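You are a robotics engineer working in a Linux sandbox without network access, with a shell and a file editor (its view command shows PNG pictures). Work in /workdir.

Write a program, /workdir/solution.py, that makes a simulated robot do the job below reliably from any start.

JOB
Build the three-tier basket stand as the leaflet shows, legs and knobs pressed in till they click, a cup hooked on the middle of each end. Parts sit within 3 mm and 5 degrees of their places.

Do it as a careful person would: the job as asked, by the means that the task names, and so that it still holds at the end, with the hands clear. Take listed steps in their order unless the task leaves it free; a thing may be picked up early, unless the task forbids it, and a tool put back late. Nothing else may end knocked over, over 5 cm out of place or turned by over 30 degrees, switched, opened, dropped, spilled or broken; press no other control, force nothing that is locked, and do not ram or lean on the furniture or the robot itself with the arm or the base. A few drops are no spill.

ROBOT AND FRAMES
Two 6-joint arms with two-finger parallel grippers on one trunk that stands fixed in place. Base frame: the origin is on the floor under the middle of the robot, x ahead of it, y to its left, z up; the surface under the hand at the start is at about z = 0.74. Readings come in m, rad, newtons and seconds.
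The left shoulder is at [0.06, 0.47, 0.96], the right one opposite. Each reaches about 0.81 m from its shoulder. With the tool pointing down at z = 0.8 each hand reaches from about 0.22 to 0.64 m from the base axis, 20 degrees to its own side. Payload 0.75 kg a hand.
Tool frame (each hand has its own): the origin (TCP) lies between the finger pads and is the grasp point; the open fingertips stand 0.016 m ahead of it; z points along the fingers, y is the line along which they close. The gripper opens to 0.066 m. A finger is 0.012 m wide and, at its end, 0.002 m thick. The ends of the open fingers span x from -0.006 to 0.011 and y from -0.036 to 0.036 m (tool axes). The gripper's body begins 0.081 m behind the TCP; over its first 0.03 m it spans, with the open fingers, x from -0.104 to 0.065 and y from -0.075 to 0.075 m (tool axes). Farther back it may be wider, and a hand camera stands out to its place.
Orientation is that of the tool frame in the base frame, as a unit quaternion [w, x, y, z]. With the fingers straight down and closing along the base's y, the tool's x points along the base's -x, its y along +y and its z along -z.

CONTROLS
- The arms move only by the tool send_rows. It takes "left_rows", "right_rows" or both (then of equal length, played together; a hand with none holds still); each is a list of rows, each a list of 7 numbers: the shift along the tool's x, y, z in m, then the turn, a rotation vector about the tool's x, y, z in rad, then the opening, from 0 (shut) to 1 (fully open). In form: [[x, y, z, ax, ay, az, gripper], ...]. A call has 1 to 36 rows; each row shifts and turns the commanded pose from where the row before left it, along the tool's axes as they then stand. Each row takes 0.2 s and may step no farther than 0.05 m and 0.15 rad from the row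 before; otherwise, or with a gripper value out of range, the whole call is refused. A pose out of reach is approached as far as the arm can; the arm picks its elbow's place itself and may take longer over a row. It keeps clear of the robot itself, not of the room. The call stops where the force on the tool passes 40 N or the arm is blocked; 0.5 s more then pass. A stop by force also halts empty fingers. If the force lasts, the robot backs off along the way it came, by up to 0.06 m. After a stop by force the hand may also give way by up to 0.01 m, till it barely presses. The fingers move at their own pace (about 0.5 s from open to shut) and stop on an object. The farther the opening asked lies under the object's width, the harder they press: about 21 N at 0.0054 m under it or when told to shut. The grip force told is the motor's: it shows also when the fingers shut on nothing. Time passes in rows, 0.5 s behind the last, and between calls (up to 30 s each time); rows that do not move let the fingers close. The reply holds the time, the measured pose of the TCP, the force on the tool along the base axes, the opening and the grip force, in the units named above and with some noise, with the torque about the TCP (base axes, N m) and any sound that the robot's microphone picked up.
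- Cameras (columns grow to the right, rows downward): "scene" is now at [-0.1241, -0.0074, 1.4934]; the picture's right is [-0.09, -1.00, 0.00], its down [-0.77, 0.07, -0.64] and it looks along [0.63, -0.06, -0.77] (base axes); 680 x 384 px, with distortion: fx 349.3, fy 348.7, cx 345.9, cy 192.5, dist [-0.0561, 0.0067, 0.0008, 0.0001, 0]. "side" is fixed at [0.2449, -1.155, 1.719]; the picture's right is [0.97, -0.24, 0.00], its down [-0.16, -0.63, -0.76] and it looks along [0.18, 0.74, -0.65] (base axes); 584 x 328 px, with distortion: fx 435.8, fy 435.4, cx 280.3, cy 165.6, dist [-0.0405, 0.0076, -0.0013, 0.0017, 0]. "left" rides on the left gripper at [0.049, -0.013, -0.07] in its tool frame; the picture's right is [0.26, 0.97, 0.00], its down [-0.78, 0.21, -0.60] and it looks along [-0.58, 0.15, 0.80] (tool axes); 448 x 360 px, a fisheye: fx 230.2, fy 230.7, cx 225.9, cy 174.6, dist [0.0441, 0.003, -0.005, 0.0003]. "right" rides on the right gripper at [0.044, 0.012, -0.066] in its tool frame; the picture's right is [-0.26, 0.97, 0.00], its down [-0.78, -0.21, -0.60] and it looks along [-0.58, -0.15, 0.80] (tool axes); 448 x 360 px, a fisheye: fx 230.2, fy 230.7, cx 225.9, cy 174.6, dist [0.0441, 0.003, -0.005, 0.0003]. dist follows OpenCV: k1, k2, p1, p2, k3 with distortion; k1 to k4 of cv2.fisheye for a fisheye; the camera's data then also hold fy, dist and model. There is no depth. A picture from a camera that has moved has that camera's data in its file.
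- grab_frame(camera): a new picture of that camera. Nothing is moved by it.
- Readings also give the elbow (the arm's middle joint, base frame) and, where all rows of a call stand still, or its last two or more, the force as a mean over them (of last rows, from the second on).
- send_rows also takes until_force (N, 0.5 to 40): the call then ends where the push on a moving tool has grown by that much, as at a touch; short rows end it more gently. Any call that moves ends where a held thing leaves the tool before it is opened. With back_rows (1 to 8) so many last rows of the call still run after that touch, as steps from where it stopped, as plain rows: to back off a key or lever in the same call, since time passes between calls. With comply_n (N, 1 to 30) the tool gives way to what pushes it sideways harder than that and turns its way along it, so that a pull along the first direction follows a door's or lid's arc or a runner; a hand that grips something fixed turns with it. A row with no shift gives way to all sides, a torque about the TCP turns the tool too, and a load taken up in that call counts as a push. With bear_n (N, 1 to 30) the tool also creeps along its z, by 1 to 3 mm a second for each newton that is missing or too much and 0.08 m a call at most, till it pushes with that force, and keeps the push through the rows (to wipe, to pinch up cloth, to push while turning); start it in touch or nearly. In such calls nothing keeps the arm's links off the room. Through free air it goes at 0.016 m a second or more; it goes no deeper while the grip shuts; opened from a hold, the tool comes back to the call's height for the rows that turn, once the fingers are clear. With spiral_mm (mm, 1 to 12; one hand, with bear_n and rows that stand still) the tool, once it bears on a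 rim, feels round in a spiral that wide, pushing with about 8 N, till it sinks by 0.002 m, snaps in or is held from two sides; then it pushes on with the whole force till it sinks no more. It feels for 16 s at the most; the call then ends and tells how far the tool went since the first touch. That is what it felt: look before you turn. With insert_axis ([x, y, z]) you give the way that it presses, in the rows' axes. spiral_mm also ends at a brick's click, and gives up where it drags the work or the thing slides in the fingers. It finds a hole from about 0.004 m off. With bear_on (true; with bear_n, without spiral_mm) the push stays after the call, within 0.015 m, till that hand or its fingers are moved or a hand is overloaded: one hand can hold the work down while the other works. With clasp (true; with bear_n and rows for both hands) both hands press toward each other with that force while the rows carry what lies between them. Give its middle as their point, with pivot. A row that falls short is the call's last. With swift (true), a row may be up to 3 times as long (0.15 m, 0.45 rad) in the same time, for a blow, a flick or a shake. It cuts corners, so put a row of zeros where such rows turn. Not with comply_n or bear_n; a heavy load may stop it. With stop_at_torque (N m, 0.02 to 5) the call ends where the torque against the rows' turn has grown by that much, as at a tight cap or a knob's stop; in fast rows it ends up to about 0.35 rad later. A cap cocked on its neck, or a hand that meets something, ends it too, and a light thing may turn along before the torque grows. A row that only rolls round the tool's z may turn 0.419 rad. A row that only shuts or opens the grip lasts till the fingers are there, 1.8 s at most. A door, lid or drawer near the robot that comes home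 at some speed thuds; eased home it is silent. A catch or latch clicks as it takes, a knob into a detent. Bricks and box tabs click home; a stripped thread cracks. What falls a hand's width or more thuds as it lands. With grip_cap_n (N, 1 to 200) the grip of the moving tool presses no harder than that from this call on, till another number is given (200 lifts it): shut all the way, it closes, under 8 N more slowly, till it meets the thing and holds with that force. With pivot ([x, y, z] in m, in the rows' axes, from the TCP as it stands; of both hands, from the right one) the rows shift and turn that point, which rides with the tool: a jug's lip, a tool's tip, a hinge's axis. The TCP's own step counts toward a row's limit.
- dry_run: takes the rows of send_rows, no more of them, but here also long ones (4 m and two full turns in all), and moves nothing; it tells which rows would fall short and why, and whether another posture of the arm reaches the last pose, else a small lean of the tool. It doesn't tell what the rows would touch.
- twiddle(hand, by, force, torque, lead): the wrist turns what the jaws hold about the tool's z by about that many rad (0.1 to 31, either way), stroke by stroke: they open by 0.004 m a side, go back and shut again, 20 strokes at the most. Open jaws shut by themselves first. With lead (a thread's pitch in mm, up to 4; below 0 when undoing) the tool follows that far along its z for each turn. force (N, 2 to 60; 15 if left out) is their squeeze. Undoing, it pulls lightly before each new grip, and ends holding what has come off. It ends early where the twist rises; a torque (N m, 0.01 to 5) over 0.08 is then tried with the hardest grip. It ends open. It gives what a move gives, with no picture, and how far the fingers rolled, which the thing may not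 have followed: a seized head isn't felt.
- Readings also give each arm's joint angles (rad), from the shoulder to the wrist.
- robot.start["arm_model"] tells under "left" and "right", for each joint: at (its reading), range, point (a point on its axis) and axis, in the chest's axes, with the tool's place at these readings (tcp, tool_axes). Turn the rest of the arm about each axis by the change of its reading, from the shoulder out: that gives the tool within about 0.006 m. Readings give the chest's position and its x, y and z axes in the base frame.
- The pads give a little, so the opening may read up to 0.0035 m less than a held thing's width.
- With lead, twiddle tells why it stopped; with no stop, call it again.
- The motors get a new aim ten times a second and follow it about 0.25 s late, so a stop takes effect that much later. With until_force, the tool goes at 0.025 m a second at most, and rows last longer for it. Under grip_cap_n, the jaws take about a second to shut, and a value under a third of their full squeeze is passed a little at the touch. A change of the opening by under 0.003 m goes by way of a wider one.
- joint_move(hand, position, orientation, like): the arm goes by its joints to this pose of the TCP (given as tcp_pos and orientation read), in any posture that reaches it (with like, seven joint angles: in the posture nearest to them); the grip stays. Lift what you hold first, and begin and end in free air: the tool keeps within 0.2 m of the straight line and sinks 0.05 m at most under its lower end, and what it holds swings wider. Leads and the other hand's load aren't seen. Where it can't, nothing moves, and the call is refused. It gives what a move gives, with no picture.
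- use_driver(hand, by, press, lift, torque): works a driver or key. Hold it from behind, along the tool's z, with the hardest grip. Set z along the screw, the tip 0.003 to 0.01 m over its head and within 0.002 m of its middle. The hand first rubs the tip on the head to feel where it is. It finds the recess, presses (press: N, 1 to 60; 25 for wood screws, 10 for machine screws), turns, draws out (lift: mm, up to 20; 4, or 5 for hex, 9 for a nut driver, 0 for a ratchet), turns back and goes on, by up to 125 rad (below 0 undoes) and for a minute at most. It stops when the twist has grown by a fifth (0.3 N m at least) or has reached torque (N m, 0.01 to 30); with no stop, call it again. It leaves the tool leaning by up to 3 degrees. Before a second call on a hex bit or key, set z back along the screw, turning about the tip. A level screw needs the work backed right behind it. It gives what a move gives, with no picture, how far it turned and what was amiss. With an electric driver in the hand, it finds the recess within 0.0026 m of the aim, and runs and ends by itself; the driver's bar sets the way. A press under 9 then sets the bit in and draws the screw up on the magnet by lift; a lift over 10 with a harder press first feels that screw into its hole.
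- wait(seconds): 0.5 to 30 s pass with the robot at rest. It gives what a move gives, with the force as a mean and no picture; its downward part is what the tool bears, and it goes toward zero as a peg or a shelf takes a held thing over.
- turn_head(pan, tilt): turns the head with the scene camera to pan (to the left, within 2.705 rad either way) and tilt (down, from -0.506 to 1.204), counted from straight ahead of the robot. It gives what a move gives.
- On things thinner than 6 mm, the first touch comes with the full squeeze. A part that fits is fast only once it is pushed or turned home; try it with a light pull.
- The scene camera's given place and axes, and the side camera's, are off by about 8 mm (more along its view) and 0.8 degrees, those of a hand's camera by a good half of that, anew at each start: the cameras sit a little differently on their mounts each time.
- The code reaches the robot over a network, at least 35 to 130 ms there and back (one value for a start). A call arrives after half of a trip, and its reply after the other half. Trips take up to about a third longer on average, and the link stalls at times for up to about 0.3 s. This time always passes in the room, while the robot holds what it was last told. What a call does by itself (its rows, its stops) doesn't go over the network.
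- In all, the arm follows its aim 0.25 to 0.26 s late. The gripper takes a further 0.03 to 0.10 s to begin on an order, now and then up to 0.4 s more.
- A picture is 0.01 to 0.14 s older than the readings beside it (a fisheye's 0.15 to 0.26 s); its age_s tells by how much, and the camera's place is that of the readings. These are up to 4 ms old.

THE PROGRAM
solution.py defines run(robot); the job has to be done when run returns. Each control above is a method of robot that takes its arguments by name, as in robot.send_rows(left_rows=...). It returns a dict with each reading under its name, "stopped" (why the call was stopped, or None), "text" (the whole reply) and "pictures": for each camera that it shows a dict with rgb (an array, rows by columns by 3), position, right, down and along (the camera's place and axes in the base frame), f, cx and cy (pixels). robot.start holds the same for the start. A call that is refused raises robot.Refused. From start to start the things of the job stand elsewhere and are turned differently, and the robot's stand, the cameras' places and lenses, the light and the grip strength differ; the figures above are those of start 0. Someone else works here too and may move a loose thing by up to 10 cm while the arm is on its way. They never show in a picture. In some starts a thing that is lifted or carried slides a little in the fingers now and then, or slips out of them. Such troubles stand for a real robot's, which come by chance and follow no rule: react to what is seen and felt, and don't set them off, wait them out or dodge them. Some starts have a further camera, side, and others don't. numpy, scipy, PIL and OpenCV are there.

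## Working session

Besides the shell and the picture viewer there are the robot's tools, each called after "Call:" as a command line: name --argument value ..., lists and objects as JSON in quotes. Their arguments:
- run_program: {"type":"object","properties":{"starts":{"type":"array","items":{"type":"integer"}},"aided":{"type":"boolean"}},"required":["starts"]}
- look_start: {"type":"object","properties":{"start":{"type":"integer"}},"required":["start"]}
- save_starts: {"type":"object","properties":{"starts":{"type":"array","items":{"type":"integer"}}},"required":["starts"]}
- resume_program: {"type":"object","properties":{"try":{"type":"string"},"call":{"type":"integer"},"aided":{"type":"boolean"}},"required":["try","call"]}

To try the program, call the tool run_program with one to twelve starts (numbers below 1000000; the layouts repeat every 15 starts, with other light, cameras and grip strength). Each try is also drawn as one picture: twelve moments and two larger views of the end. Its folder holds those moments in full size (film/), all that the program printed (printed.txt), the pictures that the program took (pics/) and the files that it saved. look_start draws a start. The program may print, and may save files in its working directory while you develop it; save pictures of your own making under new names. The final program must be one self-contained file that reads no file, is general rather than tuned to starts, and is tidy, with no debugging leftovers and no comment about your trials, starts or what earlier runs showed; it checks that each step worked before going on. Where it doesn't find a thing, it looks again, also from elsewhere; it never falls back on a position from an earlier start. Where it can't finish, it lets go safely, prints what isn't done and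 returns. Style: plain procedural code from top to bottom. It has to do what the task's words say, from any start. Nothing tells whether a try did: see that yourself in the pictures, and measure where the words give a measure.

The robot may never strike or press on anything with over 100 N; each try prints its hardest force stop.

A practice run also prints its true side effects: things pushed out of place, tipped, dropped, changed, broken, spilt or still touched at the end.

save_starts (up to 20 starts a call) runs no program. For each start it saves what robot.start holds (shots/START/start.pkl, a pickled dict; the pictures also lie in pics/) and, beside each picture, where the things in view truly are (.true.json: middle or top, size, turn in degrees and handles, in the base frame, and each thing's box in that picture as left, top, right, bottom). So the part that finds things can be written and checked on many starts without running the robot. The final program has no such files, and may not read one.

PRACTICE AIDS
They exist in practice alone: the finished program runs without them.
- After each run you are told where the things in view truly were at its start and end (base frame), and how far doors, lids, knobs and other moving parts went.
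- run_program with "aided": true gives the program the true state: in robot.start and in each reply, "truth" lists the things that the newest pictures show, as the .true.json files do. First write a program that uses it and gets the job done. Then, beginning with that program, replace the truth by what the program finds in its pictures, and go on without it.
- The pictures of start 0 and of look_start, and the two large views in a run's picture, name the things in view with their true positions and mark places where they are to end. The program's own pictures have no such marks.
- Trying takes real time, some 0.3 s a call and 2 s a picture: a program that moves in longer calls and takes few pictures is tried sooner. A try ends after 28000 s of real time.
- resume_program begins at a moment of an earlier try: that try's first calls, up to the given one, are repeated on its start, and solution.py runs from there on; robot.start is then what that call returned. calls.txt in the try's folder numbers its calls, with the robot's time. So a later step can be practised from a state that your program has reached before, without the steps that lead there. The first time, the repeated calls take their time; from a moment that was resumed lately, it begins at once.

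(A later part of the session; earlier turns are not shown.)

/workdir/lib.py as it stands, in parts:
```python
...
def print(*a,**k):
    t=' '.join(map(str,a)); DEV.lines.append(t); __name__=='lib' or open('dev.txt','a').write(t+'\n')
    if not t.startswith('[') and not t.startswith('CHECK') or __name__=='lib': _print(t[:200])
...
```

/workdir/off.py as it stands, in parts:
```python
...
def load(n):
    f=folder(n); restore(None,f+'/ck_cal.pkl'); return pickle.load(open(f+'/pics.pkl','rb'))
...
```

```bash
cd /workdir; cat src/h_job.py; cat devhooks.py full.py exp14.py build.py
```

```text
# ---------------------------------------------------------------- taking and setting down

def relocate(picture, part, reach=0.012):
    """Draws a loose part's pose to a close picture. False if that doesn't show it there."""
    things, pose = known(part), part.pose
    if part.kind == "basket":
        sighting = see_basket(picture, part.colour, pose)
        log("close", part, sighting)
        return sighting is not None and sighting.count[0] > 12 and apart(levelled(sighting), pose) < 0.006
    poses = [pose] + [moved(pose, step) for step in lattice([-reach, -reach, 0], [reach, reach, 0], 0.001)]
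    pose = poses[agreement([picture], part.kind, poses, things).argmax()]
    turn = [0.02, 0.02, 0.05] if part.kind == "cup" or lean(pose) > 0.3 else [1e-5] * 3
    pose = refine([picture], part.kind, pose, things, [0.003, 0.003, 0.0004] + turn, reaches=(4, 3, 2))
    score = agreement([picture], part.kind, [pose], things)[0]
    log("relocate", part, [picture], pose, score)
    if score > 0.3:
        part.pose = pose
    return score > 0.3


def holding(arm):
    return arm.held is not None and max(arm.grasp.width - 0.004, 0.0008) < arm.opening < arm.grasp.width + 0.003


def check_load(arm):
    """Measures from the hand's own picture how a small part lies in the fingers."""
    if not holding(arm):
        raise Setback("the %s has slipped out" % arm.held.name)
    picture, kind, tool = snap(arm), arm.held.kind, true_pose(arm)
    outward = unit(np.cross(EZ, tool[:3, 1]))
    axes = frame(np.c_[-outward, tool[:3, 1], np.cross(tool[:3, 1], outward)], app(tool, arm.grasp.at))
    steps, found = lattice([0, -0.0015, -0.012], [0, 0.0015, 0.004], 0.0005), []
    steps = steps[np.argsort(np.linalg.norm(steps, axis=1))]
    for turn in np.arange(-6, 7) * (0.05 if kind != "knob" else 0.0):
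        poses = [axes @ frame(rot_y(turn), step) @ inv(axes) @ tool @ arm.in_hand for step in steps]
        merits = agreement([picture], kind, poses, []) - 8 * np.linalg.norm(steps, axis=1) - 0.3 * abs(turn)
        found.append((merits.max(), poses[merits.argmax()]))
    loose = [0.0003, 0.001, 0.001, 0.005, 0.01, 0.005] if kind == "knob" else [0.001, 0.001, 0.002, 0.01, 0.03, 0.01]
    pose = refine([picture], kind, max(found, key=lambda f: f[0])[1], [], loose, axes)
    score = agreement([picture], kind, [pose], [])[0]
    log("load", arm.held, [picture], pose, score, tool @ arm.in_hand)
    if score > 0.3:
        arm.in_hand = inv(tool) @ pose


def let_go(arm, pose):
    """Opens the hand round a part that has come to that pose, and draws the hand back."""
    relax(arm)
    set_grip(arm, arm.grasp.opening)
    arm.held.pose, arm.held = pose, None
    slide(arm, backed(true_pose(arm), 0.05), 0.08)


def take(part, plan):
    arm, grasp = plan.arm, plan.grasp
    stance, planned = inv(part.pose) @ plan.source, part.pose
    park(other(arm))
    set_grip(arm, grasp.opening)
    if part.kind == "basket":
        locate_basket(arm, part)
    if apart(part.pose, planned) < 0.012:
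        travel(arm, backed(part.pose @ stance @ grasp.pose, 0.05))
        if not relocate(snap(arm), part):
            lose(part, planned)
    if part.pose is None or apart(part.pose, planned) >= 0.012:
        raise Setback("the %s isn't where it was" % part.name)
    goal = part.pose @ stance @ grasp.pose
    line_up(arm, backed(goal, 0.027), -goal[:3, 2], grasp.at, 0.0015)
    if not advance(arm, goal, 0.008, 0.005):
        slide(arm, backed(goal, 0.05))
        raise Setback("something is in the way of the %s hand" % arm.name)
    if apart(true_pose(arm), goal) > 0.0015:
        slide(arm, goal)
    arm.in_hand = inv(true_pose(arm)) @ part.pose @ stance
    arm.in_hand[1, 3] = inv(grasp.pose)[1, 3]
    set_grip(arm, 0)
    arm.held, arm.grasp = part, grasp
    log("grip", arm, goal)
    if not holding(arm):
        let_go(arm, part.pose)
        raise Setback("the fingers missed the %s" % part.name)
    slide(arm, moved(true_pose(arm), 0.028 * EZ))
    if part.kind != "basket":
        check_load(arm)


def pose_to_set(arm, goal):
    """The tool's pose at which the held part is at the goal or a pose that looks alike."""
    grasp = SimpleNamespace(pose=inv(arm.in_hand), opening=arm.grasp.opening)
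    target = best_stance(arm, arm.held, grasp, goal, obstacles())[1]
    if target is None:
        raise Setback("the %s hand can't bring the %s there" % (arm.name, arm.held.name))
    return target @ grasp.pose


def free_spots(part, room):
    """Poses in which a part can stand on the table, well clear of all else."""
    size = np.linalg.norm(np.ptp(BOUNDS[part.kind], axis=0)[:2]) / 2
    flat = sum(cv2.erode(area.astype(np.uint8), disc(2 * size + 0.04)) for area in (bench.mat, bench.table & ~bench.mat)) > 0
    spots = MAP[::7, ::7][flat[::7, ::7]]
    free = np.array([(np.linalg.norm(room[:, :2] - xy, axis=1) - room[:, 3]).min() for xy in spots]) - size
    turns = np.arange(8) * np.pi / 4 if SPINS[part.kind] < 4 else [0]
    return [resting(part.kind, rot_z(turn), xy, ground(xy)) for xy in spots[free > 0.028] for turn in turns]


def plan_relay(part, takings, settings, room, later):
    """A place to which one of the takings brings a part, and from which one of the settings takes it on."""
    def rough(pose, keys):
        return min(np.linalg.norm(pose[:2, 3] - arms[name].shoulder[:2]) for name in {key[0] for key in keys})

    spots = sorted(free_spots(part, np.vstack([room, later])), key=lambda pose: max(rough(pose, takings), rough(pose, settings), 0.5)
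                   + 0.2 * apart(pose, part.pose))
    plans = []
    for pose in spots[:160]:
        first = cheapest(part, takings, stances(part, pose, room, takings))
        second = first and cheapest(part, stances(part, pose, later, settings), settings)
        if second:
            plans.append((first.cost + second.cost, first, pose))
        if len(plans) == 12:
            break
    if not plans:
        raise GiveUp("no hand can bring the %s to its place" % part.name)
    return min(plans, key=lambda plan: plan[0])[1:]


def set_down(arm, pose):
    goal = pose_to_set(arm, pose)
    travel(arm, moved(goal, 0.025 * EZ))
    slide(arm, moved(goal, 0.009 * EZ))
    advance(arm, moved(goal, -0.003 * EZ), 0.003, 0.002)
    let_go(arm, moved(pose, (true_pose(arm) - goal)[:3, 3] * [1, 1, 0]))


def fetch(part, goal):
    """Takes a part so that it can be set at the goal, if need be by way of another place. Gives the arm."""
    for _ in range(3):
        room = obstacles(part)
        takings, settings = stances(part, part.pose, room), stances(part, goal, room)
        if not takings or not settings:
            raise GiveUp("no hand gets at the %s or its place" % part.name)
        plan = cheapest(part, takings, settings)
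        log("plan", part, plan)
        if plan is not None:
            take(part, plan)
            return plan.arm
        plan, spot = plan_relay(part, takings, settings, room, room)
        take(part, plan)
        set_down(plan.arm, spot)
    raise Setback("the %s can't be taken the right way" % part.name)


# ---------------------------------------------------------------- the steps of the job

def press_in(arm, basket, corner):
    """Presses the held leg or knob into a basket's tube till it clicks."""
    part = arm.held
    locate_basket(arm, basket, app(basket.pose, TUBES[corner] * 0.5))
    place = seat(basket, corner)
    travel(arm, moved(pose_to_set(arm, place), 0.028 * EZ))
    check_load(arm)
    goal = pose_to_set(arm, place)
    heard.clear()
    line_up(arm, moved(goal, 0.015 * EZ), EZ, arm.in_hand[:3, 3])
    entered = advance(arm, moved(goal, 0.002 * EZ))
    log("enter", arm, place)
    if not entered and "snap" not in heard:
        slide(arm, moved(true_pose(arm), 0.014 * EZ))
        if "snap" not in heard:
            raise Setback("the %s missed its hole" % part.name)
        advance(arm, goal)
    q = arm.q
    for force in (4, 8, 12):
        if "snap" not in heard:
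            press(arm, q, force)
            log("press", arm, place)
    let_go(arm, place)
    part.fitted = True
    log("done", arm, part)


def tube_errors(pose, place):
    """How far the worst of a basket's tubes is from its place, sideways and upward."""
    off = app(pose, TUBES) - app(place, TUBES)
    return np.linalg.norm(off[:, :2], axis=1).max(), off[:, 2].max()


def stack(arm, lower):
    """Sets the held basket on the legs that stand in the lower one."""
    basket, observer = arm.held, other(arm)
    locate_basket(observer, lower)
    park(observer)
    place = moved(lower.pose, TIER * EZ)
    travel(arm, moved(pose_to_set(arm, place), 0.04 * EZ))
    guess = true_pose(arm) @ arm.in_hand
    sighting = sight(observer, basket, guess)
    if sighting is None:
        raise Setback("the %s isn't seen in the hand" % basket.name)
    arm.in_hand = inv(true_pose(arm)) @ eye(sighting.picture) @ sighting.pose
    log("held", guess, sighting)
    goal = pose_to_set(arm, place)
    place = goal @ arm.in_hand
    line_up(arm, moved(goal, 0.019 * EZ), EZ, arm.in_hand[:3, 3])
    advance(arm, moved(goal, -0.001 * EZ))
    sighting = see_basket(snap(observer), basket.colour, place)
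    log("held", place, sighting)
    if trusted(sighting) and tube_errors(eye(sighting.picture) @ sighting.pose, place)[1] > 0.008:
        slide(arm, moved(goal, 0.04 * EZ))
        raise Setback("the %s missed a leg" % basket.name)
    let_go(arm, place)
    sighting = sight(observer, basket, place)
    log("held", place, sighting)
    if sighting is None or max(tube_errors(eye(sighting.picture) @ sighting.pose, place)) > 0.005:
        raise Setback("the %s doesn't sit on its legs" % basket.name)
    basket.fitted = True


def hang(arm, basket, end):
    """Hooks the held cup over the middle of a basket's end."""
    cup = arm.held
    locate_basket(arm, basket, app(basket.pose, [end * 0.04, 0, RIM]))
    place = hanger(basket, end)
    outward = -place[:3, 0]
    travel(arm, moved(pose_to_set(arm, place), 0.033 * EZ + 0.008 * outward))
    check_load(arm)
    goal = pose_to_set(arm, place)
    line_up(arm, moved(goal, 0.019 * EZ + 0.004 * outward), EZ, middle("cup", arm.in_hand))
    for up, out in ((0.017, -0.0015), (0.008, -0.0025), (0.001, -0.001)):
        advance(arm, moved(goal, up * EZ + out * outward))
        log("enter", arm, place)
    let_go(arm, place)
    log("done", arm, cup)
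    for picture in look_at(arm, app(basket.pose, [end * 0.08, 0, RIM]), 2):
        log("hung", picture, basket, cup, end)
    cup.fitted = True


def lose(part, place):
    """Notes that a part's place isn't known any more, and where to seek it first."""
    part.pose, part.last = None, place


def recover():
    """Makes sure of what each hand holds after a setback, and seeks what is lost."""
    for arm in arms.values():
        if arm.held is not None and not holding(arm):
            lose(arm.held, true_pose(arm) @ arm.in_hand)
            arm.held = None
    for part in parts:
        if part.pose is None and part.kind == "basket":
            part.pose = find_basket(part.colour, bench.top)
        elif part.pose is None:
            search(part.last[:3, 3])


def persist(step, *details):
    """Does a step, and begins it again after a setback."""
    for _ in range(8):
        try:
            recover()
            return step(*details)
        except Setback as trouble:
            print("Again, since %s." % trouble)
    raise GiveUp("it went wrong too often")


def fit_part(choose, goal, finish, *where):
    """Takes a part, unless a hand holds it already, and brings it to its place."""
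    finish(next((arm for arm in arms.values() if arm.held is not None), None) or fetch(choose(), goal()), *where)


def nearest_part(kind, places):
    """The loose part for the first of the places, leaving suitable ones for the others."""
    loose = [p for p in known() if p.kind == kind and not p.fitted]
    return loose[linear_sum_assignment([[apart(place, p.pose) ** 2 for p in loose] for place in places])[1][0]]


def fill_corners(kind, basket):
    corners = sorted(range(4), key=lambda c: -round(seat(basket, c)[0, 3], 1))
    for k, corner in enumerate(corners):
        persist(fit_part, lambda: nearest_part(kind, [seat(basket, c) for c in corners[k:]]), lambda: seat(basket, corner), press_in, basket, corner)


def add_basket(basket, lower):
    persist(fit_part, lambda: basket, lambda: moved(lower.pose, TIER * EZ), stack, lower)


def add_cups(basket):
    for ends in ((-1, 1), (1,)):
        persist(fit_part, lambda: nearest_part("cup", [hanger(basket, e) for e in ends]), lambda: hanger(basket, ends[0]), hang, basket, ends[0])


def clear_the_way():
    """Moves the knobs and cups that no hand would get at beside the finished stand."""
    pink = baskets["pink"]
    top = SimpleNamespace(pose=moved(pink.pose, 2 * TIER * EZ))
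    tiers = [moved(pink.pose, k * TIER * EZ) for k in range(3)]
    stand = [placed(BALLS["basket"], M) for M in tiers] + [placed(BALLS["leg"], M @ frame(p=t - PEG_LENGTH * EZ)) for M in tiers[:2] for t in TUBES]
    for part in [p for p in parts if p.kind in ("knob", "cup")]:
        later = np.vstack([obstacles(part, *[p for p in parts if p.kind in ("leg", "basket")])] + stand)
        ease = min((cost for cost, _ in stances(part, part.pose, later).values()), default=np.inf)
        log("ease", part, ease)
        if ease > 1.6:
            places = [seat(top, c) for c in range(4)] if part.kind == "knob" else [hanger(top, e) for e in (-1, 1)]
            settings = stances(part, min(places, key=lambda place: apart(place, part.pose)), later)
            room = obstacles(part)
            plan, spot = plan_relay(part, stances(part, part.pose, room), settings, room, later)
            take(part, plan)
            set_down(plan.arm, spot)
# ---- dev hooks
import pickle, time, sys, os
np.set_printoptions(linewidth=200, suppress=True, precision=1)
DEV = SimpleNamespace(calls=0, pics=[], truth=None, t=0)
class Tap:
    def __init__(s, r): s.r = r; s.start = r.start; s.Refused = r.Refused
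    def __getattr__(s, n):
        f = getattr(s.r, n)
        def g(**k):
            DEV.calls += 1; r = f(**k)
            if r.get('truth'): DEV.truth = r['truth']
            if 't' in r: DEV.t = r['t']
            DEV.reply = r
            if r.get('heard') or r.get('stopped'): print('[%d] %s HEARD %s STOPPED %s'%(DEV.calls,n,r.get('heard'),r.get('stopped')))
            return r
        return g
_snap = snap
def snap(arm):
    p = _snap(arm); p['call'] = DEV.calls; p['truth'] = DEV.truth; DEV.pics.append(p); return p
STATE = ['arms', 'baskets', 'parts', 'scenery', 'bench']
def checkpoint(name):
    g = globals(); pickle.dump({k: g[k] for k in STATE if k in g}, open(f'ck_{name}.pkl', 'wb')); print('CHECKPOINT', name, 'call', DEV.calls, 't', DEV.t, 'cpu %.0f'%time.process_time())
def restore(r, path):
    global robot
    robot = r; g = globals()
    for k, v in pickle.load(open(path, 'rb')).items():
        if isinstance(v, dict): g[k].clear(); g[k].update(v)
        elif isinstance(v, list): g[k][:] = v
        else: g[k].__dict__.update(v.__dict__)
def dump():
    for p in DEV.pics: p.pop('tensor',None); p.pop('grain',None)
    pickle.dump(DEV.pics, open('pics.pkl', 'wb')); pickle.dump(DEV.log, open('log.pkl', 'wb')); pickle.dump(DEV.moves, open('moves.pkl', 'wb'))
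def truth(name, near=None):
    c = [t for t in DEV.truth if name in t['name']]
    return c if near is None else min(c, key=lambda t: np.linalg.norm(np.subtract(t['centre'][:len(near)], near)))
def mm(v): return np.round(np.asarray(v) * 1000, 1)
def resume(r,path):
    r=Tap(r); DEV.truth=r.start.get('truth'); restore(r,'/workdir/runs/'+path); note(r.start); return r
def rectify(pic,origin,e1,e2,w,h,step=0.0002):
    x,y=np.meshgrid(np.arange(-w,w+1e-9,step),np.arange(h,-h-1e-9,-step))
    P=np.asarray(origin)+x[...,None]*e1+y[...,None]*e2
    im=np.ascontiguousarray(pixels(pic['rgb'],project(pic,app(inv(eye(pic)),P))))
    for k in range(-int(h*100),int(h*100)+1):
        v=int(round((h-k*0.01)/step)); cv2.line(im,(0,v),(8,v),(255,255,0),1); cv2.putText(im,'%.0f'%(np.dot(origin,e2)*1000+k*10),(9,v+4),0,0.35,(255,255,0),1)
    for k in range(-int(w*100),int(w*100)+1):
        u=int(round((w+k*0.01)/step)); cv2.line(im,(u,0),(u,8),(255,255,0),1)
    return im
def side_view(pic,c,w,h,step=0.0002):
    d=unit((np.asarray(c)-eye(pic)[:3,3])*[1,1,0]); return rectify(pic,c,np.cross(d,EZ),EZ,w,h,step)
def save_row(name,ims):
    H=max(i.shape[0] for i in ims); cv2.imwrite(name,np.hstack([np.pad(i,((0,H-i.shape[0]),(0,3),(0,0))) for i in ims])[...,::-1])
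def tpose(t,off=(0,0.002,0)):
    return frame(rot_z(np.radians(t['yaw'])),np.array([*t['centre'][:2],t['foot_top_z'][0]])+off)
def hear():
    h=list(heard); heard.clear(); return h
def tell(t): return '%s %s yaw %.0f tilt %d z %s'%(t['name'][:6],t['centre'],t['yaw'],t['tilt'],t['foot_top_z'])
def draw(p,kind,pose,things=(),size=80,zoom=4,also=None):
    M=inv(eye(p))@pose; c=project(p,app(M,np.mean(BOUNDS[kind],0)))
    im=cv2.resize(cv2.getRectSubPix(p['rgb'],(size,size),tuple(map(float,c))),None,fx=zoom,fy=zoom,interpolation=cv2.INTER_CUBIC)
    for X,col in ((also,(0,255,255)),(pose,(255,0,0))):
        if X is None: continue
        P,D,con=outline(p,kind,X,things)
        for uv in (project(p,app(inv(eye(p))@X,P))-c+size/2)*zoom-0.5: cv2.circle(im,tuple(np.round(uv*16).astype(int)),14,col,-1,cv2.LINE_AA,4)
    return im
DEV.log=[]; DEV.moves=[]; DEV.sounds=[]
def log(what,*a):
    import copy
    if what in('relocate','load'):
        part,pics,pose,score=a[:4]; old=a[4] if len(a)>4 else part.pose; arm=arms[pics[0]['hand']]; A=true_pose(arm)[:3,:3] if what=='load' else np.eye(3)
        d=np.r_[A.T@(pose-old)[:3,3],A.T@gap(pose@inv(old))[3:]]; txt='%s %.2f %s'%(part.kind,score,mm(d))
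        if what=='load' and DEV.truth and truth(part.kind): t=truth(part.kind,middle(part.kind,pose)); txt+=' true %s tilt %d/%d'%(mm(np.subtract(t['centre'],middle(part.kind,pose))),t['tilt'],np.degrees(lean(pose)))
        DEV.log.append(dict(what=what,kind=part.kind,pic=pics[0],pose=pose,old=old,score=score,call=DEV.calls))
    elif what=='grip': txt='%.1f %s'%(a[0].opening*1000,mm((inv(a[1])@true_pose(a[0]))[:3,3]))
    elif what=='move':
        arm,path,speed,free=a; DEV.moves.append(dict(call=DEV.calls,hand=arm.name,path=np.array(path),q=arm.q,c=arm.command,speed=speed,free=free,droop=arm.droop,drag=arm.drag,force=arm.force,opening=arm.opening)); return
    elif what in('lineup','advance'):
        arm,d=a; out=unit((true_pose(arm)[:3,3]-arm.shoulder)*[1,1,0]); A=np.array([out,np.cross(EZ,out),EZ]); txt='%s F%s'%(mm(A@d),(A@arm.force).round())
    elif what=='close': txt='None' if a[1] is None else '%s %s'%(mm(gap(inv(a[0].pose)@levelled(a[1]))),a[1].count)
    elif what=='hung':
        p,b,cup,end=a; sg=see_basket(p,b.colour,b.pose); txt='none'
        if sg is not None:
            B=SimpleNamespace(pose=eye(p)@sg.pose); H=hanger(B,end); pose=refine([p],'cup',H,known(cup),[.003,.003,.003,.05,.05,.05],reaches=(5,3,2)); txt='%s %.2f %s'%(sg.count,agreement([p],'cup',[pose],known(cup))[0],mm(gap(inv(H)@pose)))
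            if DEV.truth: txt+=' true %s'%mm(gap(inv(tpose(truth('green')[0],(0,0,0)))@tpose(truth('cup',H[:3,3]),(0,0,0))))
    elif what=='plan':
        part,p=a; txt='%s at %s '%(part.name,mm(part.pose[:3,3]))+('NONE' if p is None else '%s cost %.2f tilt %.1f'%(p.arm.name,p.cost,np.pi-lean(p.grasp.pose)))
    elif what in('enter','press'):
        arm,place=a; txt='%s F%s %s'%(mm(app(true_pose(arm),arm.in_hand[:3,3])-place[:3,3]),arm.force,heard)
    elif what=='done':
        arm,part=a; snap(arm); txt=tell(truth(part.kind,part.pose[:3,3])) if DEV.truth else ''
    elif what=='held': txt='None' if a[1] is None else '%s %s'%(mm(gap(inv(a[0])@eye(a[1].picture)@a[1].pose)),a[1].count)
    elif what=='ease': txt='%s %s %.2f'%(a[0].kind,mm(a[0].pose[:3,3]),a[1])
    else: txt=' '.join(map(str,a))
    print('[%d] %s %s'%(DEV.calls,what,txt))
def loadpic(path):
    import json
    d=json.load(open(path[:-4]+'.json')); p=dict(d); p['rgb']=cv2.imread(path)[...,::-1].copy(); h=path[:-4].split('_')[-1]; p['file']=path
    if h in arms: p.update(hand=h,q=ik(arms[h],camera_frame(p)@inv(arms[h].stated_mount)))
    return p
_print=print
DEV.lines=[]
def print(*a,**k):
    t=' '.join(map(str,a)); DEV.lines.append(t); __name__=='lib' or open('dev.txt','a').write(t+'\n')
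    if not t.startswith('[') and not t.startswith('CHECK') or __name__=='lib': _print(t[:200])
def run(r):
    try: test(r)
    except (GiveUp,Setback) as e: print('FAILED',repr(e),'call',DEV.calls)
    finally: dump()
def test(r):
    r=Tap(r); DEV.truth=r.start.get('truth'); begin(r)
    pink=lambda: baskets['pink']
    steps=[('survey',survey),('clear',lambda:persist(clear_the_way)),('legs1',lambda:fill_corners('leg',baskets['pink'])),('yellow',lambda:add_basket(baskets['yellow'],baskets['pink'])),
      ('legs2',lambda:fill_corners('leg',baskets['yellow'])),('green',lambda:add_basket(baskets['green'],baskets['yellow'])),
      ('knobs',lambda:fill_corners('knob',baskets['green'])),('cups',lambda:add_cups(baskets['green'])),('end',lambda:[park(a) for a in arms.values()])]
    for name,f in steps:
        f(); checkpoint(name)
def bearing(arm,q,force): return -jacobian(arm,q)[2]*force/STIFFNESS
def circle(arm,M,radius,force,speed):
    inward=unit((arm.shoulder-M[:3,3])*[1,1,0])
    path=[arm.q]+[joints_for(arm,moved(M,rr*rot_z(a)@inward)) for a,rr in [(k*np.pi/3,radius) for k in range(7)]+[(0,0)]]
    send(arm,[command_for(arm,b,b-a)+bearing(arm,b,force) for a,b in zip(path,path[1:])],speed)
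def test(r):
    r=resume(r,'030_start2/ck_hover.pkl'); b=baskets['pink']; corner=max(range(4),key=lambda c:seat(b,c)[0,3]-seat(b,c)[1,3]); arm=arms['right']; place=seat(b,corner)
    out=unit((place[:3,3]-arm.shoulder)*[1,1,0]); A=np.array([out,np.cross(EZ,out),EZ])
    for d in [(1.5,0),(0,2),(2,2),(3,0),(0,3.5),(2,-2),(-2,2),(-4.5,0),(4,0),(-3,-3),(3,3),(0,-4),(2,1),(2,-1)]:
        place=seat(b,corner); goal=moved(pose_to_set(arm,place),A.T@[*d,0]/1000); foot=arm.in_hand[:3,3]; E=lambda:mm(A@(app(true_pose(arm),foot)-place[:3,3]))
        line_up(arm,moved(goal,0.015*EZ),EZ,foot,0.0007)
        ok=advance(arm,moved(goal,0.005*EZ),0.003,0.0035); txt='%s'%E()
        for k in range(2):
            if not ok:
                circle(arm,moved(goal,(true_pose(arm)-goal)[2,3]*EZ),0.002+0.001*k,3,0.03); txt+=' c%s'%E()
                ok=advance(arm,moved(goal,0.004*EZ),0.003,0.003); txt+=' a%s'%E()
        relax(arm); slide(arm,moved(true_pose(arm),0.02*EZ))
        if heard: print('heard',heard,txt); break
        locate_basket(arm,b,app(b.pose,TUBES[corner]*0.5)); t=truth('leg',app(true_pose(arm),foot))
        print(d,ok,txt,'b',mm(A@(seat(b,corner)-place)[:3,3])[:2],'t',t['tilt'])
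        travel(arm,moved(pose_to_set(arm,seat(b,corner)),0.028*EZ))
import sys,glob
parts=[open(f).read().rstrip('\n')+'\n' for f in sorted(glob.glob('/workdir/src/*.py'))]
dev=open('/workdir/devhooks.py').read()
open('/workdir/lib.py','w').write('\n\n'.join(parts+[dev]))
if len(sys.argv)>1: parts+=[dev,open(sys.argv[1]).read()]
open('/workdir/solution.py','w').write('\n\n'.join(parts))
```

```bash
cd /workdir; for r in runs/025_* runs/029_* runs/03*; do echo $r $(stat -c '%y' $r | cut -c12-19) calls $(wc -l < $r/calls.txt) first $(ls -tr $r | head -1) $(stat -c '%y' $r/$(ls -tr $r | head -1) | cut -c12-19); done; grep -h CHECK runs/029_start3/dev.txt; ls runs/029_start3; ls -la --time-style=full-iso runs/029_start3/pics | sed -n '4,5p;$p'; tail -3 runs/029_start3/calls.txt; cut -d' ' -f1-6 runs/029_start3/calls.txt | head -5
```

```text
runs/025_start0 21:30:44 calls 78 first film.png 00:00:00
runs/025_start1 21:41:37 calls 615 first film.png 00:00:00
runs/025_start2 21:36:36 calls 357 first film.png 00:00:00
runs/029_start0 22:25:56 calls 589 first film.png 00:00:00
runs/029_start2 22:16:39 calls 202 first film.png 00:00:00
runs/029_start3 22:30:11 calls 788 first film.png 00:00:00
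runs/029_start9 22:17:59 calls 266 first film.png 00:00:00
runs/030_start2 23:44:06 calls 256 first film.png 00:00:00
runs/031_start2 23:50:51 calls 213 first film.png 00:00:00
CHECKPOINT survey call 71 t 118.2 cpu 34
CHECKPOINT clear call 92 t 181.0 cpu 38
CHECKPOINT legs1 call 261 t 433.0 cpu 51
CHECKPOINT yellow call 325 t 537.1 cpu 57
CHECKPOINT legs2 call 484 t 767.5 cpu 67
CHECKPOINT green call 539 t 864.2 cpu 71
CHECKPOINT knobs call 685 t 1105.3 cpu 85
CHECKPOINT cups call 787 t 1268.6 cpu 92
CHECKPOINT end call 788 t 1272.0 cpu 92
calls.txt
ck_clear.pkl
ck_cups.pkl
ck_end.pkl
ck_green.pkl
ck_knobs.pkl
ck_legs1.pkl
ck_legs2.pkl
ck_survey.pkl
ck_yellow.pkl
dev.txt
film
film.png
log.pkl
moves.pkl
pics
pics.pkl
printed.txt
solution.py
-rw-r--r-- 1 agent agent    272 1970-01-01 00:00:00.000000000 +0000 000_left.json
-rw-r--r-- 1 agent agent 245933 1970-01-01 00:00:00.000000000 +0000 000_left.png
-rw-r--r-- 1 agent agent 218896 1970-01-01 00:00:00.000000000 +0000 842_right.png
786 1268.6 s send_rows
787 1268.7 s grab_frame
788 1272.0 s send_rows
1 0.8 s joint_move
2 1.5 s joint_move
3 4.2 s send_rows
4 7.5 s send_rows
5 8.6 s turn_head
```

```bash
cd /workdir; sed -n 1,400p runs/029_start3/dev.txt | grep -v lineup | grep -v advance | cut -c1-170 | tail -150
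```

```text
[92] ease cup [ 618.2 -462.4  738. ] 0.12
[92] ease cup [675.4 350.3 740.8] 0.19
CHECKPOINT clear call 92 t 181.0 cpu 38
[92] plan leg at [ 565.2 -206.5  751.3] right cost 0.43 tilt 0.5
[95] relocate leg 0.67 [-0.2  0.3 -0.   0.  -0.   0. ]
[103] grip 14.3 [-0.8  0.7  0.4]
[105] load leg 0.63 [ 0.  -0.5 -0.4  1.5 -5.1 -0.1] true [ 0.6  1.1 -1.6] tilt 0/0
[109] load leg 0.56 [ 0.4  0.3  0.2 -2.8 11.8  1.4] true [-0.1  0.9 -0.7] tilt 0/0
[114] enter [ 2.  -0.  10.5] F[-2.3 -1.2  5.7] set()
Again, since the leg missed its hole.
[119] load leg 0.60 [ 0.2 -0.  -0.3 -4.8  6.2  2.5] true [-0.2  1.5 -1. ] tilt 0/0
[125] enter [0.4 0.6 3.2] F[-0.1  1.   3.1] set()
[126] send_rows HEARD snap STOPPED None
[126] press [0.7 0.1 1.9] F[0.4 0.6 6.6] {'snap'}
[130] done push-i [0.563, -0.15, 0.815] yaw -20 tilt 0 z [0.772, 0.858]
[130] plan leg at [566.3  85.5 751.2] left cost 1.57 tilt 0.7
[134] relocate leg 0.69 [-0.9 -0.9 -0.1  0.  -0.   0. ]
[141] grip 14.3 [-0.7 -1.5  0.9]
[143] load leg 0.63 [  2.1   1.   -1.8 -11.2  66.4   9.8] true [-1.   0.4 -0.8] tilt 1/3
[147] load leg 0.67 [ 0.2  0.1  0.   1.   4.1 -1.3] true [-1.7  0.6 -1.1] tilt 3/0
[152] enter [ 2.2 -1.4 11.1] F[-4.4  5.8  5.7] set()
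Again, since the leg missed its hole.
[157] load leg 0.65 [ 1.7 -0.1 -1.6  0.7 41.8 -1.1] true [-1.   0.4 -0.6] tilt 1/2
[163] enter [ 2.5 -0.2 10.9] F[-2.3  3.4  4.4] set()
Again, since the leg missed its hole.
[168] load leg 0.62 [ 1.1 -0.1  0.   0.1  9.7 -0.5] true [-1.4  0.6 -1. ] tilt 3/0
[174] enter [ 1.3 -1.1 10.9] F[-2.5  1.8  5.1] set()
Again, since the leg missed its hole.
[179] load leg 0.62 [ 1.7  0.2 -1.5 -0.1 47.  -0.6] true [-0.9  0.7 -0. ] tilt 0/2
[184] enter [ 1.5 -1.3 12.6] F[-0.9  2.6  8.8] set()
Again, since the leg missed its hole.
[189] load leg 0.62 [ 0.6 -0.4 -0.7 -0.3 17.9 -0.6] true [-0.5 -0.  -0.4] tilt 2/0
[198] enter [-0.3  0.2  2.3] F[-1.5  2.7  3. ] set()
[199] send_rows HEARD snap STOPPED None
[199] press [-0.4  0.4  0.9] F[-3.4  3.   7.5] {'snap'}
[203] done push-i [0.568, 0.029, 0.815] yaw -111 tilt 0 z [0.772, 0.858]
[203] plan leg at [ 565.  -253.4  751.1] right cost 0.47 tilt 0.2
[206] relocate leg 0.72 [ 0.6 -0.2  0.4  0.  -0.  -0. ]
[213] grip 14.7 [-1.6 -1.6 -0.4]
[215] load leg 0.64 [  1.2   1.3  -1.  -16.6  11.6   5.3] true [ 0.5  1.1 -1.7] tilt 1/0
[219] load leg 0.74 [  1.2  -0.3   0.6 -11.2   9.7   3.1] true [-0.7  0.9 -0.8] tilt 1/0
[227] enter [0.8 0.3 2.5] F[ 0.3 -1.3  2.5] set()
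[228] send_rows HEARD snap STOPPED None
[228] press [0.9 0.5 1.1] F[1.  0.9 6.1] {'snap'}
[232] done push-i [0.445, -0.149, 0.815] yaw -122 tilt 0 z [0.772, 0.858]
[232] plan leg at [565.5 132.3 751.8] left cost 0.73 tilt 0.3
[235] relocate leg 0.70 [ 0.8 -0.3 -0.2 -0.  -0.  -0. ]
[242] grip 14.3 [ 0.9 -0.1 -0.2]
[244] load leg 0.65 [-0.4 -0.3 -0.6 -3.1  0.4  0.9] true [-1.1 -0.3 -0.7] tilt 0/0
[248] load leg 0.73 [ 0.6  0.4 -0.3 -3.6 10.8  0.6] true [-0.4 -0.1 -1.8] tilt 0/0
[256] enter [-0.8  0.3  2.9] F[-0.7  2.   3.4] set()
[257] send_rows HEARD snap STOPPED None
[257] press [-0.3 -0.1  1.8] F[-1.3  0.8  7.2] {'snap'}
[261] done push-i [0.449, 0.032, 0.815] yaw -61 tilt 0 z [0.772, 0.858]
CHECKPOINT legs1 call 261 t 433.0 cpu 51
[261] plan yellow basket at [419.  218.1 748.4] left cost 0.94 tilt 0.4
[266] close [ 0.2 -0.3  1.6  0.  -0.  -0.6] [53, 0, 11]
[276] grip 2.1 [0.4 0.1 0.9]
[283] held [ 0.5 -0.5 -1.6 -6.5 -3.4  0.1] [108, 0, 13]
[290] held [ 0.8  1.   8.9  3.  -3.2 -0.4] [109, 0, 14]
Again, since the yellow basket missed a leg.
[297] held [ 0.1 -0.3 -1.3 -0.6  1.4  1.5] [108, 0, 15]
[304] held [ 0.3  0.7  8.7  2.8 -5.6  0.3] [109, 0, 14]
Again, since the yellow basket missed a leg.
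[311] held [ 0.  -0.6 -0.5  0.2 -2.7  1.2] [109, 0, 16]
[320] held [ 0.5  1.4  0.6  4.  -4.8  4.4] [102, 0, 13]
[325] held [  0.9   1.2  -0.    7.3 -11.3   5.2] [103, 1, 7]
CHECKPOINT yellow call 325 t 537.1 cpu 57
[325] plan leg at [565.3 179.4 752.3] left cost 0.90 tilt 0.6
[329] relocate leg 0.71 [-0.4 -1.5 -0.8  0.  -0.  -0. ]
[336] grip 14.3 [-1.2 -0.5  0.4]
[338] load leg 0.60 [ 0.8  0.6 -0.6 -1.3 25.5  1.1] true [-0.7  1.  -0.9] tilt 0/1
[342] load leg 0.60 [ 0.4 -0.5 -0.1  2.5 14.6 -1.4] true [-1.4  0.1 -1.4] tilt 1/1
[347] enter [ 4.1  0.7 12.4] F[ 3.8 -2.5  6.6] set()
Again, since the leg missed its hole.
[352] load leg 0.61 [ 0.6  0.1  0.3  2.1 13.5 -1.4] true [-1.4 -0.4 -0.5] tilt 1/1
[357] enter [ 2.8 -0.2 12.4] F[-0.9  1.4  5.4] set()
Again, since the leg missed its hole.
[362] load leg 0.59 [-0.  -0.4  0.2  2.   1.3 -1.1] true [-1.5  0.5 -1.1] tilt 2/0
[367] enter [ 5.1 -0.2 12.2] F[-1.4  2.   6.4] set()
Again, since the leg missed its hole.
[372] load leg 0.60 [-0.2  0.   0.2 -0.6  5.7  0.6] true [-1.7 -0.  -0.9] tilt 2/0
[377] enter [ 1.4 -0.3 11.8] F[-2.7  2.   2.6] set()
Again, since the leg missed its hole.
[382] load leg 0.62 [ 0.3  0.2 -0.2  0.8 12.7 -0.4] true [-1.8  0.1 -0.3] tilt 3/0
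[387] enter [ 1.5  0.6 10.7] F[-3.   2.6  0.3] set()
Again, since the leg missed its hole.
[392] load leg 0.61 [ 0.1 -0.1 -0.   1.8  3.7 -1.1] true [-2.   0.5 -1.1] tilt 3/0
[398] enter [0.4 0.3 3.4] F[-2.2  2.7  2.1] set()
[399] send_rows HEARD snap STOPPED None
[399] press [1.5 0.3 2.3] F[ 6.5 -4.8  8.4] {'snap'}
[403] done push-i [0.592, 0.026, 0.91] yaw -158 tilt 0 z [0.867, 0.953]
[403] plan leg at [ 565.3 -347.3  751.1] right cost 0.23 tilt 0.5
[406] relocate leg 0.69 [ 0.1 -0.4 -0.1  0.  -0.  -0. ]
[413] grip 14.3 [-1.4 -0.5 -0.2]
[415] load leg 0.62 [ 2.4  0.3 -0.7 -5.1 32.3  3.6] true [-0.2  1.7 -0.8] tilt 0/1
[419] load leg 0.57 [-0.5  0.   0.4 -4.9  6.5  1.9] true [-1.6  1.2 -1.1] tilt 1/0
[425] send_rows HEARD snap STOPPED None
[425] enter [-0.3  0.4  1.9] F[3.7 1.6 2.3] {'snap'}
[429] done push-i [0.567, -0.154, 0.91] yaw -118 tilt 0 z [0.867, 0.953]
[429] plan leg at [565.9 225.8 751.1] left cost 0.19 tilt 0.5
[432] relocate leg 0.73 [ 0.8 -0.4 -0.   0.  -0.   0. ]
[439] grip 14.3 [-0.8  0.1  0.7]
[441] load leg 0.67 [ 1.8  0.3 -1.4 -4.7 40.9  2.1] true [-1.1 -0.1 -0.3] tilt 1/1
[445] load leg 0.63 [ 0.7 -0.4 -0.1 -1.  -1.3  0.1] true [-1.6  0.4 -2.3] tilt 2/0
[452] enter [-0.2  0.1  4.2] F[-0.6 -0.6  2.8] set()
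[453] send_rows HEARD snap STOPPED None
[453] press [-0.3 -0.1  3.2] F[-1.1  0.3  9.2] {'snap'}
[457] done push-i [0.473, 0.042, 0.91] yaw -86 tilt 0 z [0.867, 0.953]
[457] plan leg at [ 565.3 -300.5  751.3] right cost 0.21 tilt 0.4
[460] relocate leg 0.60 [ 0.4  0.3 -0.1  0.  -0.  -0. ]
[467] grip 14.3 [-1.   0.4 -0.1]
[469] load leg 0.61 [ 1.8  0.1  0.5 -7.4 24.6  3.7] true [-0.6  0.7 -0.5] tilt 0/1
[473] load leg 0.63 [ 0.6  0.1 -1.2  7.9 -1.9 -2.6] true [-0.6  1.1 -0.9] tilt 1/0
[479] enter [0.5 0.4 3.9] F[ 0.1 -0.7  2.7] set()
[480] send_rows HEARD snap STOPPED None
[480] press [0.2 0.4 2.5] F[-1.2 -0.2  7.1] {'snap'}
[484] done push-i [0.448, -0.137, 0.91] yaw -47 tilt 0 z [0.867, 0.953]
CHECKPOINT legs2 call 484 t 767.5 cpu 67
[484] plan green basket at [ 410.8 -354.1  748.4] right cost 0.48 tilt 0.4
[489] close [ 0.   0.6 -0.   0.   0.   1.6] [106, 0, 13]
[498] grip 2.1 [-1.6 -0.1  0.6]
[505] held [ 0.3  0.6 -0.5 -3.  -1.9 -4.5] [82, 2, 12]
[511] held [ 0.1  2.5 17.   7.2  1.3 -5.7] [89, 1, 11]
Again, since the green basket missed a leg.
[523] held [-0.7 -0.   0.4 -0.4  0.5 -0.1] [84, 2, 13]
[534] held [ 0.1  1.1  1.7  5.3 -2.7 -5.6] [90, 1, 6]
[539] held [ 1.   1.3  2.3  4.3 -4.8 -6.8] [89, 2, 17]
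CHECKPOINT green call 539 t 864.2 cpu 71
[539] plan knob at [300.5 117.1 741.1] left cost 1.73 tilt 0.8
[543] relocate knob 0.14 [  1.7 -12.6   0.   -0.    0.   -0. ]
Again, since the knob isn't where it was.
[572] plan knob at [331.3  65.9 749.3] left cost 1.07 tilt 0.8
[575] relocate knob 0.55 [ 0.3 -1.3  0.1  0.   0.  -0. ]
[582] grip 18.2 [ 0.9 -0.9  0.4]
[584] load knob 0.47 [-1.2  0.3 -1.5  0.3  3.7 -0.2] true [-1.   1.6 -0.9] tilt 0/0
[588] load knob 0.45 [ 0.3  0.1  0.2  0.2  3.4 -0.2] true [-2.5  0.2 -0.1] tilt 0/0
[595] enter [-0.9  0.7  1.2] F[ 7.5 -7.4  0.9] set()
[596] send_rows HEARD snap STOPPED None
[596] press [-0.6  1.   0.1] F[ 3.7 -2.9  4.4] {'snap'}
[600] done corner [0.592, 0.027, 0.978] yaw -65 tilt 0 z [0.963, 0.993]
[600] plan knob at [ 495.8 -279.8  748.4] right cost 0.63 tilt 0.4
[604] relocate knob 0.69 [ 0.1  0.7  0.4 -0.   0.   0. ]
[611] grip 18.2 [0.6 0.4 0.8]
[613] load knob 0.55 [-0.1  0.1 -1.2 -0.9  4.4  0.4] true [-0.5  1.  -0.2] tilt 0/0
[617] load knob 0.43 [ 0.2 -0.2  0.8 -0.9 -2.3  0.4] true [-1.2  0.6  0.1] tilt 1/0
[622] enter [0.2 0.  2.6] F[6.  4.6 0.7] set()
[623] send_rows HEARD snap STOPPED None
[623] press [-0.7 -0.6  1. ] F[-0.9 -1.7  1.8] {'snap'}
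[627] done corner [0.568, -0.153, 0.978] yaw 159 tilt 0 z [0.963, 0.993]
```

```bash
cd /workdir; grep -v lineup runs/029_start3/dev.txt | grep -v advance | cut -c1-170 | tail -52; head -12 runs/029_start3/dev.txt; cat runs/029_start3/printed.txt | tail -5
```

```text
[622] enter [0.2 0.  2.6] F[6.  4.6 0.7] set()
[623] send_rows HEARD snap STOPPED None
[623] press [-0.7 -0.6  1. ] F[-0.9 -1.7  1.8] {'snap'}
[627] done corner [0.568, -0.153, 0.978] yaw 159 tilt 0 z [0.963, 0.993]
[627] plan knob at [299.7 166.1 740.9] left cost 1.24 tilt 0.5
[630] relocate knob 0.65 [-0.8 -1.4  0.2 -0.   0.  -0. ]
[639] grip 18.2 [ 0.4 -1.4  0.1]
[641] load knob 0.44 [-0.5  0.2 -0.6 -0.6 -0.6  0.3] true [-0.2  1.2 -2.1] tilt 1/0
[645] load knob 0.47 [ 0.4  0.4  0.7  0.1  4.7 -0.1] true [-1.5  0.4 -0.8] tilt 0/0
[651] enter [-0.6 -0.5  2. ] F[ 5.5 -6.2  2.5] set()
[652] send_rows HEARD snap STOPPED None
[652] press [-1.4 -0.1  0.9] F[ 2.2 -1.9  2.8] {'snap'}
[656] done corner [0.472, 0.043, 0.978] yaw 69 tilt 0 z [0.963, 0.993]
[656] plan knob at [272.3  73.  730.2] right cost 1.45 tilt 0.2
[659] relocate knob 0.65 [ 0.9  2.8  0.3 -0.   0.   0. ]
[666] grip 19.9 [-1.5 -0.2  0.5]
[668] load knob 0.49 [ 0.4 -1.3  1.1  0.1 -0.2  0.1] true [-0.3  2.2  6.2] tilt 90/0
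[672] load knob 0.38 [-0.   1.1 -1.6  0.2  0.5  0. ] true [-1.   2.2  3.9] tilt 91/0
[678] enter [-0.1  0.1  3.3] F[-0.5 -0.6  1.8] set()
[679] press [-0.2 -0.1  3. ] F[3.6 1.9 4.6] set()
[680] press [-0.4 -0.6  2.7] F[0.7 2.7 8.1] set()
[681] press [-0.2 -1.   2.4] F[ 2.4  2.3 12. ] set()
[685] done corner [0.448, -0.134, 0.983] yaw 0 tilt 88 z [0.969, 0.997]
CHECKPOINT knobs call 685 t 1105.3 cpu 85
[685] plan cup at [675.4 350.3 740.8] NONE
[689] relocate cup 0.81 [ -1.3  -0.4  -0.2  -1.7 -19.3   2.7]
[697] grip 41.6 [-1.4 -1.2  1. ]
[699] load cup 0.74 [ -2.2   0.3   1.6  -1.2 -53.2  -8.1] true [-0.7 -0.3 -0.1] tilt 0/1
[708] plan cup at [542.7 394.6 739.4] left cost 1.10 tilt 0.6
[710] relocate cup 0.82 [ -0.3  -0.9  -0.6  -8.6  10.2 -22.3]
[717] grip 41.6 [-0.3  0.9  0.8]
[719] load cup 0.74 [ 0.   0.2 -1.5 -0.7 12.9 -5.9] true [-1.1  1.5  0. ] tilt 1/0
[723] load cup 0.78 [ 0.3 -0.1 -0.2  4.3 -9.3 -9.8] true [-2.3  0.9 -0. ] tilt 0/1
[728] enter [ 1.6  0.3 17.9] F[-4.6  6.5 -1.4] set()
[731] enter [ 1.2 -0.9  9.4] F[ 4.6 -5.3  1.7] set()
[733] enter [0.5 0.3 2.9] F[ 6.1 -5.5  1.8] set()
[737] done hook-o [0.536, 0.058, 0.955] yaw 82 tilt 1 z [0.932, 0.978]
[739] hung [92, 0, 13] 0.82 [  0.3   2.1   0.7  20.9 -22.   15.2] true [-115.    -1.    -7.     0.     0.  3141.6]
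[741] hung [97, 0, 21] 0.78 [ -0.4   3.5   0.8  11.2 -16.4  17.2] true [-115.    -1.    -7.     0.     0.  3141.6]
[741] plan cup at [ 618.2 -462.4  738. ] right cost 0.60 tilt 0.2
[745] relocate cup 0.83 [ -0.4   0.8   0.9  14.5 -28.3 -15.7]
[752] grip 41.6 [ 0.4 -0.8 -0.1]
[754] load cup 0.79 [-0.4  0.7 -1.3 -6.4 -4.8 -5.3] true [-0.1  0.4  0.4] tilt 0/3
[770] load cup 0.78 [  0.   -0.2   2.5 -17.8 -59.9   9.7] true [-2.   0.8  0.6] tilt 2/3
[774] enter [ 0.8 -0.7 16.7] F[-5.5 -4.7 -2.7] set()
[777] enter [ 1.9 -0.   6.2] F[ 3.  -0.6  1.5] set()
[779] enter [0.2 0.6 1.5] F[5.5 3.2 1.6] set()
[783] done hook-o [0.505, -0.169, 0.955] yaw -98 tilt 1 z [0.932, 0.978]
[785] hung [103, 0, 11] 0.80 [  0.1  -0.    0.8 -20.6 -18.3 -14.3] true [115.1   0.   -7.    0.    0.    0. ]
[787] hung [50, 0, 6] 0.78 [  3.1  -2.6  -0.4 -13.  -38.3   0.3] true [115.1   0.   -7.    0.    0.    0. ]
CHECKPOINT cups call 787 t 1268.6 cpu 92
CHECKPOINT end call 788 t 1272.0 cpu 92
CHECKPOINT survey call 71 t 118.2 cpu 34
[71] ease knob [300.5 117.1 741.1] 0.29
[71] ease knob [299.7 166.1 740.9] 0.32
[71] ease knob [331.3  65.9 749.3] 0.05
[71] ease knob [609.8 -57.8 748.7] inf
[74] relocate knob 0.50 [-0.8 -0.3  0.1  0.   0.   0. ]
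[75] lineup [-0.2  2.1 -0.1] F[-7.  1.  1.]
[76] lineup [0.3 0.5 0.5] F[-7. -0.  1.]
[77] advance [-0.7  1.  -0.2] F[-6. -1.  1.]
[78] advance [-0.5 -0.7 -0.4] F[-7. -1.  2.]
[79] advance [ 1.3  0.5 -0.3] F[-8.  1.  2.]
[80] advance [0.1 0.6 0.2] F[-7. -0.  2.]
Again, since the leg missed its hole.
Again, since the leg missed its hole.
Again, since the leg missed its hole.
Again, since the green basket missed a leg.
Again, since the knob isn't where it was.
```

View /workdir/runs/029_start3/film.png

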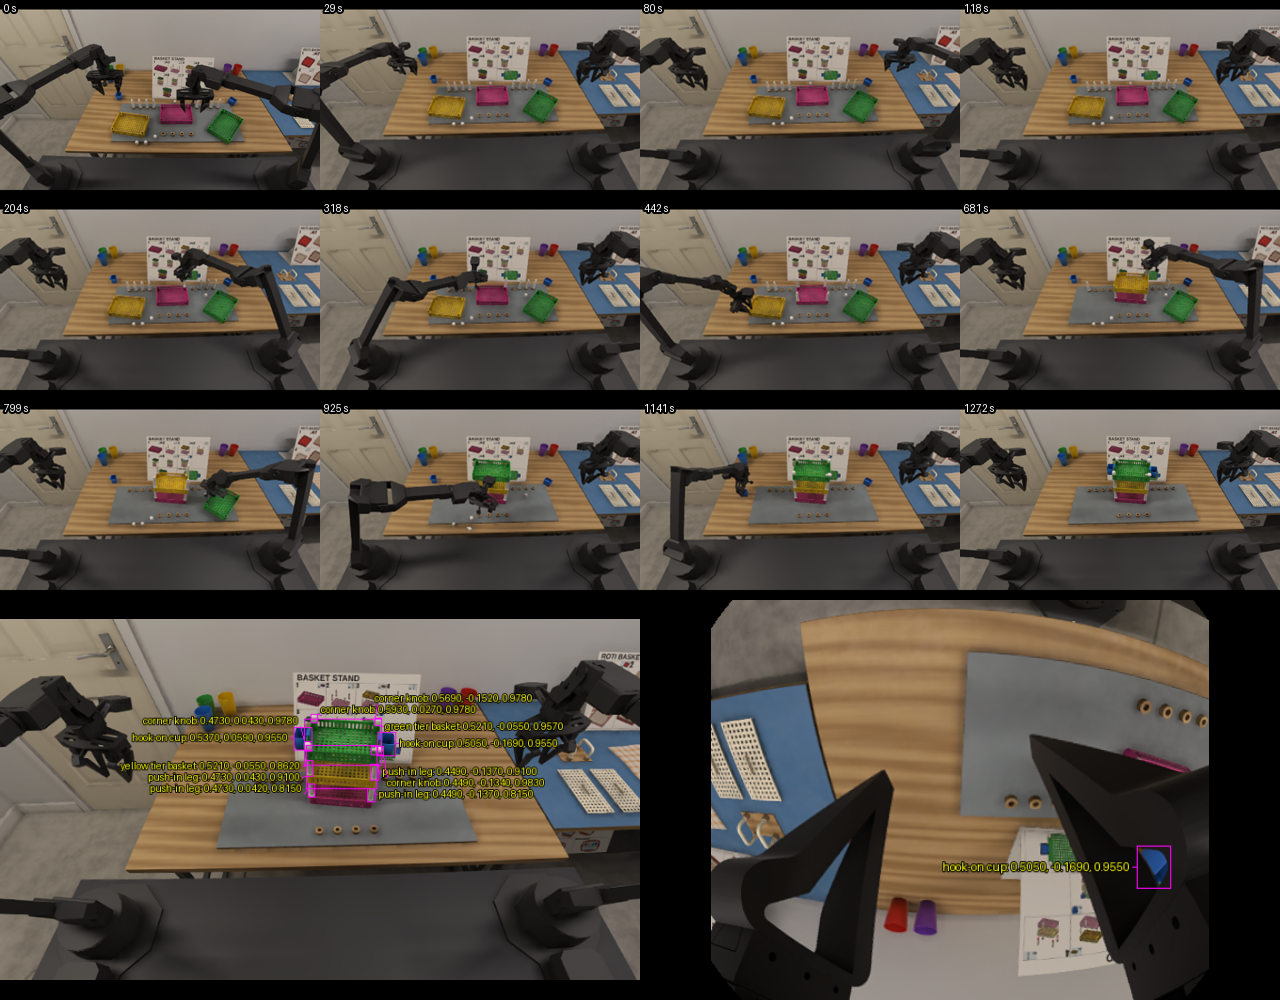

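```bash
cd /workdir; cat > t9.py <<'E'
import pickle,numpy as np
from lib import *
P=pickle.load(open('runs/029_start3/pics.pkl','rb'))
last=None
for p in P:
    k=[(t['centre'],t['tilt']) for t in (p['truth'] or []) if 'knob' in t['name'] and t['centre'][0]<.32 and t['centre'][1]<.14]
    if k and k!=last: print(p['call'],p['hand'],k); last=k
    elif k and p['call']>480: print(p['call'],'same')
E
python3 t9.py; ls runs/029_start3/pics | wc -l; sed -n 536,545p runs/029_start3/calls.txt; ls runs/029_start3/pics | grep -E '^(5[6-9]|60)' | head -40 | tr '\n' ' '
```

```text
15 left [([0.3, 0.117, 0.755], 0)]
484 same
487 same
489 same
501 same
505 same
511 same
519 same
523 same
534 same
539 same
543 left [([0.274, 0.079, 0.75], 90)]
546 same
548 same
550 same
552 same
554 same
556 same
558 same
560 same
562 same
564 same
566 same
568 same
570 same
572 same
575 same
584 same
586 same
588 same
600 same
604 same
613 same
615 same
617 same
627 same
630 same
641 same
643 same
645 same
656 same
659 same
668 right [([0.275, 0.079, 0.778], 90)]
350
536 860.7 s send_rows
537 862.9 s send_rows
538 864.2 s send_rows
539 864.3 s grab_frame
540 868.9 s send_rows
541 871.1 s send_rows
542 878.0 s send_rows
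543 878.0 s grab_frame
544 879.7 s send_rows
545 884.7 s send_rows
565_scene.json 565_scene.png 567_left.json 567_left.png 571_left.json 571_left.png 582_left.json 582_left.png 587_left.json 587_left.png 592_left.json 592_left.png 595_left.json 595_left.png 597_left.json 597_left.png 599_left.json 599_left.png 601_left.json 601_left.png 603_left.json 603_left.png 605_left.json 605_left.png 607_left.json 607_left.png 609_left.json 609_left.png 
```

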